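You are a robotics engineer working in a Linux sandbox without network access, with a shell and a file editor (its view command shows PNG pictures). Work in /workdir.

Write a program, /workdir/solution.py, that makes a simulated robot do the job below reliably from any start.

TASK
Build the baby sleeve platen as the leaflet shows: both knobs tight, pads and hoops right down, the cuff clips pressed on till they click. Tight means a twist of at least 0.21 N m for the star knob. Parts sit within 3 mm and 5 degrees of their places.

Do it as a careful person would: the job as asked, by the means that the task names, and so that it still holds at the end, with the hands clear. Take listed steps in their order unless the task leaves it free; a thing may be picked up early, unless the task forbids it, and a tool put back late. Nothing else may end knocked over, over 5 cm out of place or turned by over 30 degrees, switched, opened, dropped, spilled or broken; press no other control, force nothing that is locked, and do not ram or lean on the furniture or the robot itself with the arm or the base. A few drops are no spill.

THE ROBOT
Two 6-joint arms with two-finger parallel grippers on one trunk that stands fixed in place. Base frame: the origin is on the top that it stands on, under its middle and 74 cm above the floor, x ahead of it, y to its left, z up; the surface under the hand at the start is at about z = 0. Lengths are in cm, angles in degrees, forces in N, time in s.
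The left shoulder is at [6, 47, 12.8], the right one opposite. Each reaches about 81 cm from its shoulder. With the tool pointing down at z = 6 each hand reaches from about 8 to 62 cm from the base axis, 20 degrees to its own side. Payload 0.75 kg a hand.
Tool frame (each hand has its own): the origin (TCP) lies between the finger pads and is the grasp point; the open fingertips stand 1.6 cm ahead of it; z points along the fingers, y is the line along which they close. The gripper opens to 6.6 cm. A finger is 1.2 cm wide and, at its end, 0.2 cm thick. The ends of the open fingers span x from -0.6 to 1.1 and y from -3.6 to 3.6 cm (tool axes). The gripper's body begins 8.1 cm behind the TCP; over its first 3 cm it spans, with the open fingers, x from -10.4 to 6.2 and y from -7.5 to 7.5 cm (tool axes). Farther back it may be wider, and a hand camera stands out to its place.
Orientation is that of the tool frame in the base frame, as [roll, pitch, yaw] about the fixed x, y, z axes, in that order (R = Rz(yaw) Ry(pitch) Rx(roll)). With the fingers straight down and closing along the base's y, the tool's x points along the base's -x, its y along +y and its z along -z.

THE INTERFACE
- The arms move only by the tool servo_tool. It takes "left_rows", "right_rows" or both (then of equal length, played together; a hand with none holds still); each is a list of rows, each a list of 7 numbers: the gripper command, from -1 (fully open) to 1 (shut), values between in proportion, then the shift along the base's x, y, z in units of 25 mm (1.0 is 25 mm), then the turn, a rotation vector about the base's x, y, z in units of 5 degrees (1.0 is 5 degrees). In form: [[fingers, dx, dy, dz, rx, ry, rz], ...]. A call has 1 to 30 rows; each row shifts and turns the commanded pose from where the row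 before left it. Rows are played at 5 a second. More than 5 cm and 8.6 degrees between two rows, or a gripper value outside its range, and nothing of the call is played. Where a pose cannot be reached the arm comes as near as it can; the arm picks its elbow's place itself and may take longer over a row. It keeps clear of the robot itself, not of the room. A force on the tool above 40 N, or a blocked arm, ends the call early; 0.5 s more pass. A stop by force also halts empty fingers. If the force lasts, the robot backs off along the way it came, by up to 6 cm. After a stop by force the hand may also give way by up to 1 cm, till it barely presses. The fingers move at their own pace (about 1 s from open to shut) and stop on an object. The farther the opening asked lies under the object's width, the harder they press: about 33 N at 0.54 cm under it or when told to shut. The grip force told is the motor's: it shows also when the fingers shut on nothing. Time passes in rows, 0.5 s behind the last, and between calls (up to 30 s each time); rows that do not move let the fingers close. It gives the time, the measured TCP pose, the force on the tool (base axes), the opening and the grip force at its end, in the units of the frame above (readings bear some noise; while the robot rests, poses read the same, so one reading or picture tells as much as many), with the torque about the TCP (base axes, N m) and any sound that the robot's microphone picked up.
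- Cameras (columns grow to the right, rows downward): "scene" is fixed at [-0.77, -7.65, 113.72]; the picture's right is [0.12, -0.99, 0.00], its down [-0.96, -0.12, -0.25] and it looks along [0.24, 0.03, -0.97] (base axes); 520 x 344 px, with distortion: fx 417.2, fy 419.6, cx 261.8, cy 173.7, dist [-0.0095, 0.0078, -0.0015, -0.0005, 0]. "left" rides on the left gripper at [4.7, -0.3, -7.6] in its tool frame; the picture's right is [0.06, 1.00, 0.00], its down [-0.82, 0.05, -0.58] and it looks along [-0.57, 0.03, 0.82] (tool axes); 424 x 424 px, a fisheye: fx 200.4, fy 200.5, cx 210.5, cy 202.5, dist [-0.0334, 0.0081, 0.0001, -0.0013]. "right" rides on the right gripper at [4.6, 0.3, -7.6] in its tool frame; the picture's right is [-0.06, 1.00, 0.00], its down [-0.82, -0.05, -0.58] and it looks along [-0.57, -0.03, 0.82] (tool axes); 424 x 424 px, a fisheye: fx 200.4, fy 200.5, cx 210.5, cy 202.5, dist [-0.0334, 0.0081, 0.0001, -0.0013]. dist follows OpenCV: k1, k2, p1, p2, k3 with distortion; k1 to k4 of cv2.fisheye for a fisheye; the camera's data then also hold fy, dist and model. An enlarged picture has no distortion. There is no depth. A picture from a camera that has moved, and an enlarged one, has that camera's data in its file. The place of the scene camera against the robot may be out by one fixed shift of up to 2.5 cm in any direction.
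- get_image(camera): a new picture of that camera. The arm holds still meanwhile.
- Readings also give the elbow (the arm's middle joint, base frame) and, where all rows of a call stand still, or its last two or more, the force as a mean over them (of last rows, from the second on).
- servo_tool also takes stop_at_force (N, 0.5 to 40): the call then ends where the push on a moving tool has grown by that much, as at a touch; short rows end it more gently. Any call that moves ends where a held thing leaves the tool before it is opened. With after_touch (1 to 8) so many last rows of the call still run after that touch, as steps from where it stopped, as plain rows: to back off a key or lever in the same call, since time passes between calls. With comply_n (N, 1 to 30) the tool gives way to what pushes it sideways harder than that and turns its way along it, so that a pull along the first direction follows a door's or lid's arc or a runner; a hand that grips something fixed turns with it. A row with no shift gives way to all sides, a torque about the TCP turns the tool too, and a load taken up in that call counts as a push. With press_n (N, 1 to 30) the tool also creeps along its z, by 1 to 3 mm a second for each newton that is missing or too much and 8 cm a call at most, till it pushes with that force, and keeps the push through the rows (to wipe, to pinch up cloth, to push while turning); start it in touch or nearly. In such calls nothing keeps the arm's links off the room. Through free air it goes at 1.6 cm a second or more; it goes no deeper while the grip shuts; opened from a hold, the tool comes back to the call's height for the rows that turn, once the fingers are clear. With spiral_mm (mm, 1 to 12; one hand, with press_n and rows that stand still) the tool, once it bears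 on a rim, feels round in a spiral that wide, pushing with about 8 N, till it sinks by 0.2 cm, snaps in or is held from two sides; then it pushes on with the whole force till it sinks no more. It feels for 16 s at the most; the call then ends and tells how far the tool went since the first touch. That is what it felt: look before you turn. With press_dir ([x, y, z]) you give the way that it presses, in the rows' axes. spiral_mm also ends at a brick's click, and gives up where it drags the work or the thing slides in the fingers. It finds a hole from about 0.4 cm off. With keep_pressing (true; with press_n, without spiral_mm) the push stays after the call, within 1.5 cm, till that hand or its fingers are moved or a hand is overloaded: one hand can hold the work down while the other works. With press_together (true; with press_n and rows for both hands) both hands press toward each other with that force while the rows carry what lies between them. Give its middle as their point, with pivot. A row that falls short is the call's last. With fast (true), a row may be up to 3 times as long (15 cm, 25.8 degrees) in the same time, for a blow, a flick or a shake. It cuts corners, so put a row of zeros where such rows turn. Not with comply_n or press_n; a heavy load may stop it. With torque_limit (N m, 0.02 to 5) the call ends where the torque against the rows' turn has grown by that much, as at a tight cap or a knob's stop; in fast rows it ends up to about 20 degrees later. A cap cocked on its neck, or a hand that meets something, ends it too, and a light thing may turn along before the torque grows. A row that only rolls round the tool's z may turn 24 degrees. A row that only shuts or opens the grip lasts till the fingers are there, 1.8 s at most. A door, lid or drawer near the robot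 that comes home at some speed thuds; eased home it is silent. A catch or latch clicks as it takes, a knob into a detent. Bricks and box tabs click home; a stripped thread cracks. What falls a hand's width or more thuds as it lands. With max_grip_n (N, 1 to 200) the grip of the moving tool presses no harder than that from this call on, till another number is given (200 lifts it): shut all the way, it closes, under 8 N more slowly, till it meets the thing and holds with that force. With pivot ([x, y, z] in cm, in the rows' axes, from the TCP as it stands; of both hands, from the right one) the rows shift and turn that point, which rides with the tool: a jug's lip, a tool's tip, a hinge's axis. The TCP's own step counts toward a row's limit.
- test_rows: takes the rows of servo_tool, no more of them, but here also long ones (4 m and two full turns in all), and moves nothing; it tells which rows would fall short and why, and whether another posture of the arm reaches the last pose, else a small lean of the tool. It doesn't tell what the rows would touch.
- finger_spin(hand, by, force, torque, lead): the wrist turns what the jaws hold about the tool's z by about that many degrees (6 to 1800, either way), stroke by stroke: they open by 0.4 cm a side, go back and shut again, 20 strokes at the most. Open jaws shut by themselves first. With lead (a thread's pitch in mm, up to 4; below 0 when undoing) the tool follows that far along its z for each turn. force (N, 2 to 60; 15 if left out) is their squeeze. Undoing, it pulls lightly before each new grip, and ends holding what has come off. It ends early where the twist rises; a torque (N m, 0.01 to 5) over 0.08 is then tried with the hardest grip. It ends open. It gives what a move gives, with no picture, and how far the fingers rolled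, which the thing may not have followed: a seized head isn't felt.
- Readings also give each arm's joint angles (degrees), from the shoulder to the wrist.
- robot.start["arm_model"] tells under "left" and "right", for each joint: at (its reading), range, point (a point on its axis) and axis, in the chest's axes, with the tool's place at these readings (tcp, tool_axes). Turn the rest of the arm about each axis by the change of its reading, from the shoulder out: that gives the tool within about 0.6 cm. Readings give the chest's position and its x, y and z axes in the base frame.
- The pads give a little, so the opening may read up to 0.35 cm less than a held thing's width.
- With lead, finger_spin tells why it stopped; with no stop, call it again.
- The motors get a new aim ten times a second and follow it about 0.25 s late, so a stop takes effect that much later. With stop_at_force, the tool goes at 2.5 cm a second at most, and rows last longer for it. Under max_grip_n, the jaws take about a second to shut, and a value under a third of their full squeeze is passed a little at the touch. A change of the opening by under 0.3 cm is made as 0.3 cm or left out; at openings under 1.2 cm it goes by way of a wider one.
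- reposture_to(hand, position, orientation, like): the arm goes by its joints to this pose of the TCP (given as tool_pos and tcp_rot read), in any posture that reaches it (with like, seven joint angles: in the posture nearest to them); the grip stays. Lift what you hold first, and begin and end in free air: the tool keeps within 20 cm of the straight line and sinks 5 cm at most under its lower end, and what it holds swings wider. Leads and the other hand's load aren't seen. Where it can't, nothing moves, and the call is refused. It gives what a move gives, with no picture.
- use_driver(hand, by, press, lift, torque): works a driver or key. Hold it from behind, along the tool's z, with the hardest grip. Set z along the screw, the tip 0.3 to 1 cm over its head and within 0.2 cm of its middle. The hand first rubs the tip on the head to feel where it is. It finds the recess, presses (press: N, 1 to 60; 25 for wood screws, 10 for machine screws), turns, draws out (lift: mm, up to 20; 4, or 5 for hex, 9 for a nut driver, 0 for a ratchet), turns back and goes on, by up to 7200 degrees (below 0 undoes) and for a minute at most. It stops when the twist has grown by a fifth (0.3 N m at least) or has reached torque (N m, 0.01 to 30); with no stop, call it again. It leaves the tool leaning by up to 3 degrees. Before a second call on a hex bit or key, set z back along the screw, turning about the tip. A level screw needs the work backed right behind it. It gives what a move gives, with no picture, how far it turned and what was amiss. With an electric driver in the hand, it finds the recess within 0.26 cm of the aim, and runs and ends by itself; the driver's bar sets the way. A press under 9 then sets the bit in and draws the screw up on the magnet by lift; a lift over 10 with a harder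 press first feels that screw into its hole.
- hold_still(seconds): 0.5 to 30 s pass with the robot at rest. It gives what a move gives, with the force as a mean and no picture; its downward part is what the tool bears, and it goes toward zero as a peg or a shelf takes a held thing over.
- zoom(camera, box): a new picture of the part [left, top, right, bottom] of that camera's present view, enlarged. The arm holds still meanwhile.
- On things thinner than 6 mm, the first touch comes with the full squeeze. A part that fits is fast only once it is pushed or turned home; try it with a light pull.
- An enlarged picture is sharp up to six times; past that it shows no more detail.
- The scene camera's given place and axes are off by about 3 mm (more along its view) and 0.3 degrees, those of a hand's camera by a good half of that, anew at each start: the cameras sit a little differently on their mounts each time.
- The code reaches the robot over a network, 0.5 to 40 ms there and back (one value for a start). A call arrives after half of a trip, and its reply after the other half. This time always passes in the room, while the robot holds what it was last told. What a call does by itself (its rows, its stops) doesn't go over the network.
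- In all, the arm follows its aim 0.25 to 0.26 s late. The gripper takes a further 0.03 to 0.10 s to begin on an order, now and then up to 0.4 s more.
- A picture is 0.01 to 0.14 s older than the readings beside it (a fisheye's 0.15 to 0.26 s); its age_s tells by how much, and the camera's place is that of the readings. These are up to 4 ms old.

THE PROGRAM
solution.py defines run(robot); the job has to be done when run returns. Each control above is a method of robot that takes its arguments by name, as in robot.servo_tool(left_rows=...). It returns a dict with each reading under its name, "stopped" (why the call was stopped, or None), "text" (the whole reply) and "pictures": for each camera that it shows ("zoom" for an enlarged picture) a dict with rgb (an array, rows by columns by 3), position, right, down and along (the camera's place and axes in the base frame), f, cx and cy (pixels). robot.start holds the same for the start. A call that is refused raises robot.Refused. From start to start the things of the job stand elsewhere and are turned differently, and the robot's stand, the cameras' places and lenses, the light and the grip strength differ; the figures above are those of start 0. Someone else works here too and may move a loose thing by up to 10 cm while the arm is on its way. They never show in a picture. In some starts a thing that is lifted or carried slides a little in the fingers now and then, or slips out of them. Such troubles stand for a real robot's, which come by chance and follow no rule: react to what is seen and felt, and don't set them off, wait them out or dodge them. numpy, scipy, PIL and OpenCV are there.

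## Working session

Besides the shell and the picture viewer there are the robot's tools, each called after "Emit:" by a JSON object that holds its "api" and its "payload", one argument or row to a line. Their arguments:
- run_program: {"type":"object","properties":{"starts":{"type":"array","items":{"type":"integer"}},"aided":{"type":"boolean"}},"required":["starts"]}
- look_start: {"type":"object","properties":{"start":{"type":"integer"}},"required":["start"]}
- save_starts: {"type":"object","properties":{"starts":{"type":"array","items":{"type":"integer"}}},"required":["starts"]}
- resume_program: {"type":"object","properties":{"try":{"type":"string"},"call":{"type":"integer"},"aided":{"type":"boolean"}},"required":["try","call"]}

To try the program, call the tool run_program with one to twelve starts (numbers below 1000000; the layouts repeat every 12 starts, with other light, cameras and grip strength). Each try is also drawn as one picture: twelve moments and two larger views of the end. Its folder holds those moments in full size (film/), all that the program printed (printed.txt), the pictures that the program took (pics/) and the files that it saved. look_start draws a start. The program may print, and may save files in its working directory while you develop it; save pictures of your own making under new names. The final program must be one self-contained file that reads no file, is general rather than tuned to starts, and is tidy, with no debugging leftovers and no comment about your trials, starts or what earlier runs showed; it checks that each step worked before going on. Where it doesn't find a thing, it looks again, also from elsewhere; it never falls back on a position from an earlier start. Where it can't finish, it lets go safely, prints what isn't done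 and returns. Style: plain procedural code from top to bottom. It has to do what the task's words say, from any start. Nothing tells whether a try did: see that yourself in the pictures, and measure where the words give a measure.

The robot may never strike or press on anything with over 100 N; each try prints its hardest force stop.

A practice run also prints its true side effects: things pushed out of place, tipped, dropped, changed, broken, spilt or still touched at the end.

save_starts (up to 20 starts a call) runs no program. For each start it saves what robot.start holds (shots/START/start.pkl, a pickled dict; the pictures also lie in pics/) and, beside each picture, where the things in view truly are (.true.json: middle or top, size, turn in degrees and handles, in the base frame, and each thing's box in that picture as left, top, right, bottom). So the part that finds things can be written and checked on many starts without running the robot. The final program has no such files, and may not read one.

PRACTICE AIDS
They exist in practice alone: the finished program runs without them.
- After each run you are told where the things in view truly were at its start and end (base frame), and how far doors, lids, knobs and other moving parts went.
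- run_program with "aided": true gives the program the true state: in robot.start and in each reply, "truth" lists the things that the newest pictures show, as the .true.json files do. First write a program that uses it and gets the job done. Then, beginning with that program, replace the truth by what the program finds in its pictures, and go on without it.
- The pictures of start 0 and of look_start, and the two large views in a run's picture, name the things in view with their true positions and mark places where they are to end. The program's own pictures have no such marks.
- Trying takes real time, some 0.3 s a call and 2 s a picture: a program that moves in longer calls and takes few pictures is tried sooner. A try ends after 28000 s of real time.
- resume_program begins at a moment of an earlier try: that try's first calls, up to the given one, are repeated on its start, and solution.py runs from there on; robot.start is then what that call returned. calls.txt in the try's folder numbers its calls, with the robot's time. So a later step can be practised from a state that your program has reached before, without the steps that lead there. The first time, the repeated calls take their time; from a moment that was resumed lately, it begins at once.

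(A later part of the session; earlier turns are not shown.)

```bash
cd /workdir; cat src/00_head* src/10_shapes* src/20_vision*
```

```text
"""Build the baby sleeve platen.

The scene camera finds the parts; the hand cameras then measure every part, and the
place it goes to, by fitting its known edges.  Lengths are in cm, angles in degrees.
A pose is a 4 x 4 matrix; a part's own frame has its origin in the middle of its
underside, and x along its length.
"""
import functools
import itertools

import cv2
import numpy as np
from scipy.ndimage import gaussian_filter1d
from scipy.spatial.transform import Rotation


# ---------------------------------------------------------------- poses

def unit(v):
    return v / (np.linalg.norm(v, axis=-1, keepdims=True) + 1e-12)


def turn(vector):
    """Rotation matrix of a rotation vector in degrees."""
    return cv2.Rodrigues(np.radians(np.asarray(vector, float)))[0]


def pose(x=0.0, y=0.0, z=0.0, yaw=0.0, pitch=0.0, roll=0.0):
    T = np.eye(4)
    T[:3, :3] = turn([0, 0, yaw]) @ turn([0, pitch, 0]) @ turn([roll, 0, 0])
    T[:3, 3] = x, y, z
    return T


def inv(T):
    S = np.eye(4)
    S[:3, :3] = T[:3, :3].T
    S[:3, 3] = -S[:3, :3] @ T[:3, 3]
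    return S


def apply(T, points):
    return np.asarray(points, float) @ T[:3, :3].T + T[:3, 3]


def moved(T, step):
    """T shifted by step[:3] and turned about its own origin by step[3:] (base axes)."""
    S = T.copy()
    S[:3, :3] = turn(step[3:6]) @ T[:3, :3]
    S[:3, 3] += step[:3]
    return S


def raised(T, height):
    return moved(T, np.array([0, 0, height, 0, 0, 0.0]))


def gap(T, S):
    """The step that takes T to S."""
    angle = Rotation.from_matrix(S[:3, :3] @ T[:3, :3].T).as_rotvec(degrees=True)
    return np.r_[S[:3, 3] - T[:3, 3], angle]


def heading(T):
    return np.degrees(np.arctan2(T[1, 0], T[0, 0]))


def lean(T):
    return np.degrees(np.arccos(np.clip(T[2, 2], -1, 1)))


def size(v):
    return float(np.linalg.norm(v))


def spread(*deviations, axes=np.eye(4)):
    """Covariance of a step with these deviations along and about the axes of a pose."""
    scaled = np.kron(np.eye(2), axes[:3, :3]) * deviations
    return scaled @ scaled.T


# ---------------------------------------------------------------- shapes
# An edge point is a row: place, tangent, the normals of its two faces, and its sort.
# OUTLINE points count only where the part ends against what lies behind it, FACE
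# points whenever their first face is seen.  POST and DETAIL are the same two without
# a telling colour.  FLANK points are DETAIL that counts only when the part is seen edge-on.

OUTLINE, FACE, POST, DETAIL, FLANK = 0, 1, 2, 3, 5
UP, DOWN = (0, 0, 1), (0, 0, -1)


def line(a, b, face, other, sort, step=0.3):
    a, b = np.array(a, float), np.array(b, float)
    n = max(1, round(size(b - a) / step))
    along = (np.arange(n)[:, None] + 0.5) / n
    return np.hstack([a + (b - a) * along, np.tile([*unit(b - a), *face, *other, sort], (n, 1))])


def loop(corners, z, sort, face=UP, step=0.3, bevel=0.0):
    """Level edges through the corners, with the material on their left; bevel leans their first face outward."""
    edges = []
    for a, b in zip(corners, np.roll(corners, -1, 0)):
        side = unit(np.array([b[1] - a[1], a[0] - b[0], 0]))
        edges.append(line((*a, z), (*b, z), unit(face + bevel * side), side, sort, step))
    return np.vstack(edges)


def oblong(x0, x1, half, radius=0.0, radius_low=None):
    """Corners of a rounded rectangle, anticlockwise."""
    low = radius if radius_low is None else radius_low
    corners = []
    for k, (x, y, r) in enumerate([(x1, half, radius), (x0, half, low), (x0, -half, low), (x1, -half, radius)]):
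        middle = np.array([x - r * (1 if k in (0, 3) else -1), y - r * np.sign(y)])
        for a in np.radians(90 * k + np.linspace(0, 90, 5 if r else 1)):
            corners.append(middle + r * np.array([np.cos(a), np.sin(a)]))
    return np.array(corners)


def ring(x, y, radius, n=14):
    a = np.arange(n) * 2 * np.pi / n
    return np.c_[x + radius * np.cos(a), y + radius * np.sin(a)]


def circle(x, y, z, radius, sort=DETAIL, face=UP, n=14):
    return loop(ring(x, y, radius / np.cos(np.pi / n), n), z, sort, face, step=9)


def uprights(corners, z0, z1, sort=OUTLINE, step=0.3):
    sides = np.roll(corners, -1, 0) - corners
    normals = unit(np.c_[sides[:, 1], -sides[:, 0], np.zeros(len(sides))])
    return np.vstack([line((*c, z0), (*c, z1), n, m, sort, step)
                      for c, n, m in zip(corners, normals, np.roll(normals, 1, 0))])


def prism(corners, z0, z1):
    return np.vstack([loop(corners, z1, OUTLINE), loop(corners, z0, OUTLINE, DOWN), uprights(corners, z0, z1)])


def slab(corners, height):
    """The edges of a flat part's top, and those of its flanks."""
    flanks = np.vstack([loop(corners, height, FLANK, step=0.6), loop(corners, 0, FLANK, DOWN, step=0.6)])
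    return np.vstack([loop(corners, height, FACE), flanks[:, np.r_[:6, 9:12, 6:9, 12]]])


def block(x0, x1, y0, y1, z0, z1):
    """A convex solid as rows (normal, offset): inside is normal . p <= offset."""
    return np.c_[np.vstack([np.eye(3), -np.eye(3)]), [x1, y1, z1, -x0, -y0, -z0]]


def placed(solids, T, margin=0.0):
    normals = solids[..., :3] @ T[:3, :3].T
    return np.concatenate([normals, (solids[..., 3] + normals @ T[:3, 3] + margin)[..., None]], -1)


def distances(points, solids):
    """For each point, about how far it is from the nearest solid; negative inside one."""
    planes = np.reshape(solids, (-1, 4)).astype(np.float32)
    flat = np.reshape(points, (-1, 3)).astype(np.float32)
    beyond = (planes[:, :3] @ flat.T - planes[:, 3:]).reshape(-1, 6, len(flat))
    return beyond.max(1).min(0, initial=99).reshape(np.shape(points)[:-1])


def lattice(box, step):
    """Points that fill a box, its corners among them."""
    axes = [np.linspace(a, b, int(np.ceil((b - a) / step)) + 1) for a, b in np.reshape(box, (3, 2))]
    return np.array(list(itertools.product(*axes)))


def shape(colour, edges, boxes, rests=(), symmetry=1, solids=None, sheen=0.0):
    """A kind of part: its edges, the boxes that fill it, and the poses in which it can lie.

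    A face that is seen more aslant than sheen (a cosine) mirrors the table, and its edges can't be trusted."""
    return dict(colour=colour, edges=np.vstack(edges), boxes=np.array(boxes, float), symmetry=symmetry, sheen=sheen,
                solids=np.array(solids or [block(*box) for box in boxes]), rests=[pose(), *rests],
                hull=np.vstack([lattice(box, 2.7) for box in boxes]))


def star(radius):
    a = np.arange(40) * np.pi / 20
    return (radius + 0.1 * np.cos(5 * a))[:, None] * np.c_[np.cos(a), np.sin(a)]


def finger_corner(side, across, outer, back, opening):
    """A point on one of a finger's four long edges, so far back from its tip (tool frame)."""
    x = 0.855 + 0.236 * back if across > 0 else -0.132 - 0.254 * back
    y = 0.176 + 0.305 * back if outer > 0 else 0.044 * back
    return np.array([x, side * (opening / 2 + y), TIP - back])


def finger_edges(side):
    """Outline edges of the end of an open finger."""
    def at(across, outer, back):
        return finger_corner(side, across, outer, back, OPEN)
    flank = {1: unit(np.array([1, 0, 0.236])), -1: unit(np.array([-1, 0, 0.254]))}
    face = {1: unit(np.array([0, side, 0.305])), -1: unit(np.array([0, -side, -0.044]))}
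    return np.vstack([*[line(at(a, b, 0), at(a, b, 3), flank[a], face[b], OUTLINE, 0.2) for a in flank for b in face],
                      line(at(1, -1, 0), at(-1, -1, 0), face[-1], UP, OUTLINE, 0.13)])


def finger_solid(side, opening):
    planes = []
    for normal, corner in (((1, 0, 0.236), (1, 1)), ((-1, 0, 0.254), (-1, 1)), ((0, side, 0.305), (1, 1)),
                           ((0, -side, -0.044), (1, -1)), (UP, (1, 1))):
        normal = unit(np.array(normal, float))
        planes.append([*normal, normal @ finger_corner(side, *corner, 0, opening)])
    return np.array(planes + [[*DOWN, 7.5]])


TIP, OPEN = 1.6, 6.6                                          # fingertips ahead of the TCP; widest opening
SHEET = (0, -0.94, 0.34)                                      # the way the leaflet faces
PLATE, RISER, BAR = 1.0, 3.0, 1.0                             # heights of parts
BED, FLOOR, RIM = 0.4, 1.2, 1.6                               # of a bed's flange, and its pocket's floor and rim
STUD_X, PIN_X, ROW_Y, STUD_TOP, PIN_TOP = 8.25, 1.95, 4.5, 6.42, 5.03
BED_HOLE, POCKET_X, PEG_X = 11.6, -4.4, 7.9                   # along a bed
ROWS = (ROW_Y, -ROW_Y)
PINS = [(x, y, top) for x, top in ((STUD_X, STUD_TOP), (PIN_X, PIN_TOP)) for y in ROWS]
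BED_OUTLINE = np.vstack([[[13.1, -2.6], [13.1, 2.6], [4.31, 2.6]], oblong(-13.1, 4.3, 3.2, 0.52, 1.53), [[4.31, -2.6]]])

ON_SIDE = pose(0, 1.5, 1.4, roll=90)                          # a riser that has fallen over
STEM = np.array([placed(block(-0.72, 0.72, -0.3, 0.3, 0, 1.0), pose(yaw=yaw)) for yaw in (0, 45, 90, 135)])     # a knob's, of brass

SHAPES = {
    'base': shape('blue', [loop(oblong(-10.75, 10.75, 7.5, 1.18), PLATE, FACE),
                           *[circle(x, y, top, 0.19) for x, y, top in PINS],
                           *[circle(PIN_X, y, PIN_TOP - 0.16, 0.3) for y in ROWS],
                           *[uprights(ring(x, y, 0.31, 16), 2.0, top - 0.2, POST) for x, y, top in PINS]],
                  [(-10.75, 10.75, -7.5, 7.5, 0, PLATE),
                   *[(x - 0.2, x + 0.2, y - 0.2, y + 0.2, PLATE, top - 0.2) for x, y, top in PINS]]),
    'bed': shape('metal', [slab(BED_OUTLINE, BED), circle(BED_HOLE, 0, BED, 0.37), circle(5.3, 0, BED, 0.37),
                           circle(PEG_X, 1.8, RIM, 0.14), circle(PEG_X, -1.8, RIM, 0.14),
                           loop(oblong(-11.87, 3.07, 1.95, 0.91), RIM, DETAIL, step=0.5),
                           loop(oblong(-11.56, 2.77, 1.665, 0.64)[::-1], RIM, DETAIL, step=0.5)],
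                 [(-13.1, 4.3, -3.2, 3.2, 0, BED), (4.3, 13.1, -2.6, 2.6, 0, BED), (-11.7, 2.9, -1.9, 1.9, BED, RIM),
                  (7.75, 8.05, 1.65, 1.95, BED, RIM), (7.75, 8.05, -1.95, -1.65, BED, RIM)]),
    'hoop': shape('metal', [slab(oblong(-8.4, 8.4, 2.9, 1.9), 1.3), loop(oblong(-7.62, 7.62, 2.115, 1.06)[::-1], 1.15, FACE)],
                  [(-7, 7, 2.2, 2.9, 0, 1.3), (-7, 7, -2.9, -2.2, 0, 1.3),
                   (7.7, 8.4, -1.7, 1.7, 0, 1.3), (-8.4, -7.7, -1.7, 1.7, 0, 1.3)], symmetry=2),
    'riser': shape('black', [prism(oblong(-9.5, 9.5, 1.4), 0, RISER), circle(8.0, 0, RISER, 0.37),
                             circle(1.7, 0, RISER, 0.37)], [(-9.5, 9.5, -1.4, 1.4, 0, RISER)], rests=[ON_SIDE], sheen=0.27),
    'bar': shape('green', [slab(oblong(-6.2, 6.2, 1.19), BAR), *[circle(x, 0, BAR, 0.38) for x in ROWS]],
                 [(-6.2, 6.2, -1.2, 1.2, 0, BAR)], symmetry=2),
    'pad': shape('red', [slab(oblong(-7, 7, 1.49, 0.56), 0.9)], [(-7, 7, -1.5, 1.5, 0, 0.9)], symmetry=2),
    'knob': shape('red', [loop(star(1.225), 2.3, DETAIL), loop(star(1.395), 2.08, OUTLINE, bevel=0.8),
                          loop(star(1.395), 1.03, OUTLINE, DOWN), uprights(star(1.395), 1.03, 2.08, step=0.4),
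                          circle(0, 0, 0, 0.75, POST, DOWN), circle(0, 0, 0, 0.33, face=DOWN)],
                  [(-1, 1, -1, 1, 1.0, 2.25), (-0.55, 0.55, -0.55, 0.55, 0, 1.0)],
                  rests=[*[pose(1.4, 0, 1.25, pitch=-81.5) @ pose(yaw=spin) for spin in (0, 24, 48)], pose(z=2.3, roll=180)], symmetry=5,
                  solids=[placed(block(-1.2, 1.2, -0.5, 0.5, 1.05, 2.15), pose(yaw=yaw)) for yaw in (0, 45, 90, 135)]),
    'clip': shape('yellow', [prism(oblong(-0.8, 0.8, 2.6), 0, 1.6), prism(oblong(-0.38, 0.38, 1.23), 1.6, 2.78),
                             circle(0, 1.8, 0, 0.27, face=DOWN), circle(0, -1.8, 0, 0.27, face=DOWN)],
                  [(-0.8, 0.8, -2.6, 2.6, 0, 1.6), (-0.38, 0.38, -1.23, 1.23, 1.5, 2.78)],
                  rests=[pose(-1.2, 0, 0.8, pitch=90)], symmetry=2),
    'leaflet': shape('metal', [line((-21, 0, 0), (21, 0, 0), SHEET, (0, -0.34, -0.94), FACE, 1.0),
                               *[line((x, 0, 0), (x, 9.65, 26.5), SHEET, (x / 21, 0, 0), FACE, 1.0) for x in (21, -21)]],
                     [(-21, 21, 0, 3, -0.2, -0.1)],
                     solids=[np.vstack([block(-21, 21, 0, 20, 0, 26.5)[[0, 1, 2, 3, 5]], [*SHEET, 0]])]),
    'platen': shape('any', [circle(0, 0, 0, 1)], [(-16.4, 10.75, -7.7, 7.7, 1, 5.5)]),
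    'fingers': shape('black', [finger_edges(1), finger_edges(-1)], [(0, 0.1, 0, 0.1, -40, -39)]),
}


def corners(kind):
    """The eight corners of each of a part's boxes."""
    return np.array([list(itertools.product(box[:2], box[2:4], box[4:])) for box in SHAPES[kind]['boxes']])


# ---------------------------------------------------------------- pictures

def project(pic, points):
    d = points - pic['position']
    x, y, z = d @ pic['right'], d @ pic['down'], d @ pic['along']
    k = pic.get('dist')
    if pic.get('model') == 'fisheye':
        r = np.hypot(x, y) + 1e-9
        t = np.arctan2(r, z)
        scale = t * (1 + k[0] * t ** 2 + k[1] * t ** 4 + k[2] * t ** 6 + k[3] * t ** 8) / r
        x, y = x * scale, y * scale
    else:
        z = np.maximum(z, 1e-3)
        x, y = x / z, y / z
        if k is not None:
            r2 = np.minimum(x * x + y * y, 2.0)
            scale = 1 + k[0] * r2 + k[1] * r2 ** 2 + k[4] * r2 ** 3
            x, y = (x * scale + 2 * k[2] * x * y + k[3] * (r2 + 2 * x * x),
                    y * scale + 2 * k[3] * x * y + k[2] * (r2 + 2 * y * y))
    return np.stack([pic['cx'] + pic['f'] * x, pic['cy'] + pic.get('fy', pic['f']) * y], -1) - 0.5


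def in_view(pic, uv, margin=2.0):
    height, width = pic['rgb'].shape[:2]
    u, v = uv[..., 0], uv[..., 1]
    seen = (u > margin) & (u < width - 1 - margin) & (v > margin) & (v < height - 1 - margin)
    if pic.get('model') == 'fisheye':
        seen &= np.hypot(u - pic['cx'], v - pic['cy']) < 0.495 * width - margin
    return seen


def hidden(eye, points, solids):
    """Which points lie behind one of the solids, seen from the eye."""
    if not len(solids) or not len(points):
        return np.zeros(len(points), bool)
    normals = solids[..., :3].reshape(-1, 3)
    room = (solids[..., 3].ravel() - normals @ eye)[None]
    rate = (points - eye) @ normals.T
    rate[np.abs(rate) < 1e-9] = 1e-9
    at = room / rate
    shape = (len(points),) + solids.shape[:2]
    enter = np.where(rate < 0, at, -9.0).reshape(shape).max(2)
    leave = np.where(rate > 0, at, 9.0).reshape(shape).min(2)
    return (np.maximum(enter, 0) < np.minimum(leave, 1)).any(1)


def table_colour(rgb):
    """Median colour of the teal top in a picture, or None."""
    f = rgb.reshape(-1, 3)[::7].astype(np.float32) + 1
    r, g, b = f.T
    teal = (g > 1.25 * r) & (b > 1.15 * r) & (b < 1.2 * g) & (b > 0.8 * g) & (g > 50)
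    return np.median(f[teal], 0) if teal.sum() > 150 else None


def ramp(value, zero, one):
    return np.clip((value - zero) / (one - zero), 0, 1)


def likeness(rgb, colour):
    """How much white-balanced pixels look like the named colour, 0 to 1."""
    logs = np.log(np.maximum(rgb, 0) + 4)
< truncated lines 328-354 >
...turn np.ones(3) if table is None else np.array([0.64, 1.0, 1.0]) * table[1] / table


def sample(img, uv):
    uv = uv.astype(np.float32)
    return cv2.remap(img, uv[..., 0], uv[..., 1], cv2.INTER_LINEAR, borderMode=cv2.BORDER_REPLICATE)


# ---------------------------------------------------------------- edge fitting

def seen_edges(pic, shape, T, solids):
    """Indices, places, pixels and outward picture normals of a shape's edge points that are in view."""
    edges, R, eye = shape['edges'], T[:3, :3], pic['position']
    points = apply(T, edges[:, :3])
    to_eye = unit(eye - points)
    first = np.sum(to_eye * (edges[:, 6:9] @ R.T), 1)
    second = np.sum(to_eye * (edges[:, 9:12] @ R.T), 1)
    away = (edges[:, 9:12] + edges[:, 6:9] * (edges[:, 12:13] % 2 == OUTLINE)) @ R.T
    uv = project(pic, points)
    seen = np.where(edges[:, 12] % 2 == OUTLINE, (first > 0) != (second > 0), first > 0.15)
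    seen &= (np.maximum(first, second) > shape['sheen']) & (to_eye @ pic['along'] < -0.3) & in_view(pic, uv, 4)
    seen &= (edges[:, 12] != FLANK) | (np.abs(second) < 0.2)
    outline = seen & (edges[:, 12] == OUTLINE)
    seen[outline] = ~hidden(eye, (points + 0.1 * away - 6 * to_eye)[outline], placed(shape['solids'], T))
    index = np.nonzero(seen)[0]
    index = index[~hidden(eye, points[index], solids)]
    points, uv = points[index], uv[index]
    tangent = unit(project(pic, points + 0.01 * edges[index, 3:6] @ R.T) - uv)
    normal = np.c_[-tangent[:, 1], tangent[:, 0]]
    outward = project(pic, points + 0.01 * away[index]) - uv
    normal *= np.where(np.sum(outward * normal, 1) < 0, -1, 1)[:, None]
    return index, points, uv, normal


def match_edges(pic, shape, T, solids, reach):
    """Search across each visible edge point for the picture's edge, within reach (cm).

    Gives the points' indices, the pixels found, the normals, the pixels per cm, and
    a mask of the points that found an edge."""
    index, points, uv, normal = seen_edges(pic, shape, T, solids)
    if not len(index):
        return index, uv, normal, np.zeros(0), np.zeros(0, bool)
    d = points - pic['position']
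    scale = pic['f'] / (np.linalg.norm(d, axis=1) if pic.get('model') == 'fisheye' else d @ pic['along'])
    span = np.clip(reach * scale, 1.5, 45)[:, None]
    pitch = 0.5 if span.max() < 10 else 1.0
    offsets = np.arange(-np.ceil(span.max()) - 4, np.ceil(span.max()) + 4.1, pitch)
    across = uv[:, None] + offsets[None, :, None] * normal[:, None]
    tangent = np.c_[normal[:, 1], -normal[:, 0]][:, None]
    profile = sum(sample(pic['img'], across + k * tangent) for k in (-1.3, 0, 1.3)) / 3
    slope = np.linalg.norm(gaussian_filter1d(profile, 0.8 / pitch, axis=1, order=1, mode='nearest'), axis=2) / pitch
    own, sorts = likeness(profile, shape['colour']), shape['edges'][index, 12:13]
    lit = own * profile.sum(2)
    lit *= own.max(1, keepdims=True) / (lit.max(1, keepdims=True) + 1e-6)       # a top face is brighter than its sides
    own = np.where(sorts == FACE, lit, own)
    inside, outside = np.roll(own, int(2.5 / pitch), 1), np.roll(own, -int(2.5 / pitch), 1)
    fitting = inside * (1.25 - outside)
    weight = np.where(sorts >= POST, 0.8, fitting)
    peak = (slope >= np.roll(slope, 1, 1)) & (slope > np.roll(slope, -1, 1)) & (np.abs(offsets) <= span)
    score = np.where(peak & (slope > 2.0), np.sqrt(slope), 0) * weight * np.exp(-0.6 * (offsets / span) ** 2)
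    best = np.clip(score.argmax(1), 1, len(offsets) - 2)
    rows = np.arange(len(index))
    before, top, after = (slope[rows, best + k] for k in (-1, 0, 1))
    found = offsets[best] + pitch * np.clip(0.5 * (before - after) / np.minimum(before - 2 * top + after, -1e-6), -1, 1)
    return index, uv + found[:, None] * normal, normal, scale, score[rows, best] > 0.35


def edge_rows(pic, points, found, normal, origin):
    """Residuals (pixels) and their change with a step of the body about the origin."""
    uv = project(pic, points)
    slope = np.stack([np.sum((project(pic, points + 0.001 * e) - uv) * normal, 1) for e in np.eye(3)], 1) / 0.001
    return np.sum((found - uv) * normal, 1), np.hstack([slope, np.radians(np.cross(points - origin, slope))])


def fit_bodies(pics, bodies, start, doubt, blockers, reaches):
    """Pose of a group of bodies, near start with this covariance.

    A body is a list of (kind, pose within the group), and the covariance of its play against
    the group.  Gives the pose, its covariance, the share and the number of the visible edge
    points that agree with it, and the step that each body has made within its play."""
    stiff, blockers = np.linalg.inv(doubt), np.reshape(blockers, (-1, 6, 4))
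    shapes = [(k, SHAPES[kind], S) for k, (body, _) in enumerate(bodies) for kind, S in body]
    plays = np.reshape([play for _, play in bodies], (-1, 6, 6))
    T, steps = start.copy(), np.zeros((len(bodies), 6))
    for reach in reaches:
        own = [placed(shape['solids'], moved(T, steps[k]) @ S, -0.03) for k, shape, S in shapes]
        matches, visible = [], 0
        for pic, (k, shape, S) in itertools.product(pics, shapes):
            solids = np.concatenate([pic['robot'], blockers, *own])
            index, found, normal, scale, ok = match_edges(pic, shape, moved(T, steps[k]) @ S, solids, reach)
            visible += len(index)
            if ok.any():
                matches.append((k, pic, apply(S, shape['edges'][index[ok], :3]), found[ok], normal[ok], scale[ok]))
        if not matches:
            return T, doubt, 0.0, 0, steps
        for tighten in (0.5, 0.3, 0.2, 0.12):
            firmness, pull, count = np.zeros_like(plays), np.zeros_like(steps), 0
            for k, pic, points, found, normal, scale in matches:
                miss, rows = edge_rows(pic, apply(moved(T, steps[k]), points), found, normal, T[:3, 3])
                noise = np.hypot(0.25, 0.008 * scale)
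                width = np.maximum(1.5 * noise, tighten * reach * scale)
                weight = 1 / (1 + (miss / width) ** 2) ** 2 / np.maximum(noise, width / 3) ** 2 / 9
                firmness[k] += rows.T @ (rows * weight[:, None])
                pull[k] += rows.T @ (weight * (miss + rows @ steps[k]))
                count += int(np.sum(np.abs(miss) < np.hypot(0.8, 0.035 * scale)))
            give = np.linalg.inv(np.eye(6) + firmness @ plays)
            firmness, pull = give @ firmness, np.einsum('kij,kj->ki', give, pull)
            info = stiff + firmness.sum(0)
            step = np.linalg.solve(info, pull.sum(0) + stiff @ gap(T, start))
            T, steps = moved(T, step), np.einsum('kij,kj->ki', plays, pull - firmness @ step)
    return T, np.linalg.inv(info), count / visible, count, steps


def fit_pose(pics, shapes, start, doubt, blockers, reaches):
    """The same for one rigid body, without the steps."""
    return fit_bodies(pics, [(shapes, np.zeros((6, 6)))], start, doubt, blockers, reaches)[:4]


# ---------------------------------------------------------------- finding things

GRID = 0.3      # cell size of the views from above


def middle(kind):
    points = corners(kind).reshape(-1, 3)
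    return (points.min(0) + points.max(0)) / 2


def alike(kind, T):
    """The poses in which a part looks just as it does at T."""
    count = SHAPES[kind]['symmetry']
    return [T @ pose(yaw=360 * k / count) for k in range(count)]


def laid(kind, T):
    """The nearest pose in which the part lies on the table."""
    rest = max((S for rest in SHAPES[kind]['rests'] for S in alike(kind, rest)), key=lambda R: round(R[2, :3] @ T[2, :3], 6))
    M = T[:3, :3] @ rest[:3, :3].T
    S = pose(yaw=np.degrees(np.arctan2(M[1, 0] - M[0, 1], M[0, 0] + M[1, 1]))) @ rest
    S[:2, 3] += (apply(T, middle(kind)) - apply(S, middle(kind)))[:2]
    return S


def settled(kind, T):
    """The pose of a part that is seen at T: on the table, unless it clearly lies on something."""
    S = laid(kind, T)
    height = (apply(T, middle(kind)) - apply(S, middle(kind)))[2]
    return T if height > 0.45 or (height > -0.2 and size(gap(S, T)[3:]) > (16 if kind == 'knob' else 5)) else S


def top_view(pics, low, high, height):
    """Colours of a level plane on a grid from low to high (nan where no picture shows it), and the grid."""
    x, y = np.meshgrid(*(np.arange(a, b, GRID) for a, b in zip(low, high)), indexing='ij')
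    points = np.stack([x, y, np.full_like(x, height)], -1)
    view = np.full(points.shape, np.nan, np.float32)
    for pic in pics:
        uv = project(pic, points)
        seen = in_view(pic, uv) & ((points - pic['position']) @ pic['along'] > 1)
        view[seen] = sample(pic['img'], uv)[seen]
    return view, points


def shadow(pic, grid, solids, floor):
    """At which points of a level grid the picture shows one of the solids, above the floor's height."""
    eye, coarse = pic['position'], grid[::2, ::2]
    beyond = eye + (coarse - eye) * (eye[2] - floor) / (eye[2] - coarse[..., 2:])
    mask = hidden(eye, beyond.reshape(-1, 3), solids).reshape(coarse.shape[:2])
    return mask.repeat(2, 0).repeat(2, 1)[:grid.shape[0], :grid.shape[1]]


def in_sight(pic, kind, T, blockers):
    """The share of a part that a picture shows."""
    points = apply(T, SHAPES[kind]['hull'])
    seen = in_view(pic, project(pic, points)) & ((points - pic['position']) @ pic['along'] > 1)
    return np.mean(seen & ~hidden(pic['position'], points, np.concatenate([pic['robot'], placed(blockers, pose(), -0.1)])))


def coverage(pics, kind, T, blockers):
    """How well a part at T and the patch of its colour in the pictures cover each other, 0 to 1."""
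    shape, centre, both, either = SHAPES[kind], apply(T, middle(kind)), 0, 1e-6
    reach = np.linalg.norm(shape['hull'] - middle(kind), axis=1).max() + 0.6
    for pic in pics:
        along = unit(centre - pic['position'])
        across = unit(np.cross(along, pic['down']))
        plane = centre + lattice((-reach, reach, -reach, reach, 0, 0), reach / 24) @ [across, np.cross(along, across), along]
        plane = plane[in_view(pic, project(pic, plane))]
        if len(plane):
            beyond = plane + reach * unit(plane - pic['position'])
            inside = hidden(pic['position'], beyond, placed(shape['solids'], T))
            counts = ~hidden(pic['position'], plane, pic['robot']) & (inside | ~hidden(pic['position'], beyond, blockers))
            if kind == 'knob' and apply(inv(T), pic['position'])[2] < 1:
                inside &= ~hidden(pic['position'], beyond, placed(STEM, T))
            coloured = likeness(sample(pic['img'], project(pic, plane)[None])[0], shape['colour'])
            both += (coloured * inside)[counts].sum()
            either += np.maximum(coloured, inside)[counts].sum()
    return both / either


def distinct_rests(kind):
    """The rests of a part that differ in outline."""
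    return SHAPES[kind]['rests'][:1 if kind == 'riser' else None]


def stencil(kind, T):
    """Weights for the part's footprint and for a band of ground round it, centred on the origin."""
    outline = apply(T, corners(kind))[..., :2] / GRID
    half = np.ceil(np.abs(outline).max((0, 1)) + 2.2 / GRID).astype(int)
    inside = np.zeros(2 * half + 1, np.uint8)
    for box in outline:
        cv2.fillConvexPoly(inside, cv2.convexHull(np.round((box + half)[:, ::-1] * 16).astype(np.int32)), 1, shift=4)
    away = cv2.distanceTransform(1 - inside, cv2.DIST_L2, 3) * GRID
    return [(mask / mask.sum()).astype(np.float32) for mask in (inside, (away > 0.7) & (away < 2.0))]


def likely_poses(pics, kind, low, high, taken, count):
    """Poses on the table at which the colours suit the part, best first; taken are other things' solids."""
    shape, height = SHAPES[kind], SHAPES[kind]['boxes'][0, 4:].mean()
    view, points = top_view(pics, low, high, height)
    unknown = ~np.isfinite(view[..., 0]) | shadow(pics[0], points, pics[0]['robot'], height)
    other = shadow(pics[0], points, taken, 0.3)
    view = np.nan_to_num(view)
    ground = np.maximum(likeness(view, 'teal'), shadow(pics[0], points, taken, -8))
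    maps = [np.where(unknown, 0.4, m).astype(np.float32) for m in (likeness(view, shape['colour']) * ~other, ground)]
    step = np.clip(60 / np.abs(shape['boxes']).max(), 4, 18)
    turns = [pose(yaw=yaw) @ rest for rest in distinct_rests(kind) for yaw in np.arange(0, 360 / shape['symmetry'], step)]
    best, which = np.zeros(other.shape, np.float32), np.zeros(other.shape, int)
    for k, T in enumerate(turns):
        score = np.prod([cv2.filter2D(m, -1, w, borderType=cv2.BORDER_REPLICATE) for m, w in zip(maps, stencil(kind, T))], 0)
        which[score > best] = k
        best = np.maximum(best, score)
    found = []
    while len(found) < count and best.max() > (0.18 if kind in ('base', 'leaflet') else 0.27):
        i, j = np.unravel_index(best.argmax(), best.shape)
        found.append(pose(*points[i, j, :2]) @ turns[which[i, j]])
        cv2.circle(best, (int(j), int(i)), int(max(2.5, 0.5 * np.abs(shape['boxes']).max()) / GRID), 0, -1)
    return found


def variants(kind, T):
    """Poses that look much like T from above."""
    centre, facing, poses = apply(T, middle(kind)), heading(T @ pose(yaw=90)) - 90, []
    for rest in distinct_rests(kind):
        span = 360 // SHAPES[kind]['symmetry'] if abs(rest[2, 2]) > 0.9 else 360
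        poses += [pose(yaw=facing + yaw) @ rest for yaw in range(0, span, 24 if kind == 'knob' else 180)]
    return [pose(*(centre - apply(S, middle(kind)))[:2]) @ S for S in poses]


def overlap(kind, T, solids):
    """Whether a part at T would lie well inside any of the solids."""
    points = np.vstack([lattice(box, 0.7) for box in SHAPES[kind]['boxes']])
    return len(solids) > 0 and distances(apply(T, points), solids).min() < -0.25


def find(pics, kind, low, high, taken, count, doubt):
    """Poses of up to count parts of a kind that lie on the table between low and high, best first."""
    fits = []
    for T in likely_poses(pics, kind, low, high, taken, count + 2):
        near = [pic for pic in pics if in_view(pic, project(pic, apply(T, SHAPES[kind]['hull']))).any()]
        tries = [fit_pose(near, [(kind, pose())], S, doubt, taken, (1.2, 0.6, 0.3, 0.15, 0.1)) for S in variants(kind, T)]
        covers = [coverage(near, kind, fit[0], taken) for fit in tries]
        (T, _, share, number), cover = max(zip(tries, covers), key=lambda pair: pair[0][2] + 3 * pair[1])
        shown = in_sight(pics[0], kind, T, taken)
        print('  find', kind, apply(T, middle(kind)).round(1), round(lean(T)), round(heading(T)), round(share, 2), number, round(cover, 2), round(shown, 2))  # dev
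        if share > (0.5 if kind == 'leaflet' or cover > 0.8 else 0.65) and number > 20 and shown > 0.6 and not overlap(kind, T, taken):
            fits.append((share * number, T))
    found = []
    for _, T in sorted(fits, key=lambda fit: -fit[0]):
        if not any(overlap(kind, T, placed(SHAPES[kind]['solids'], S, 0.4)) for S in found):
            found.append(T)
    return found[:count]
```

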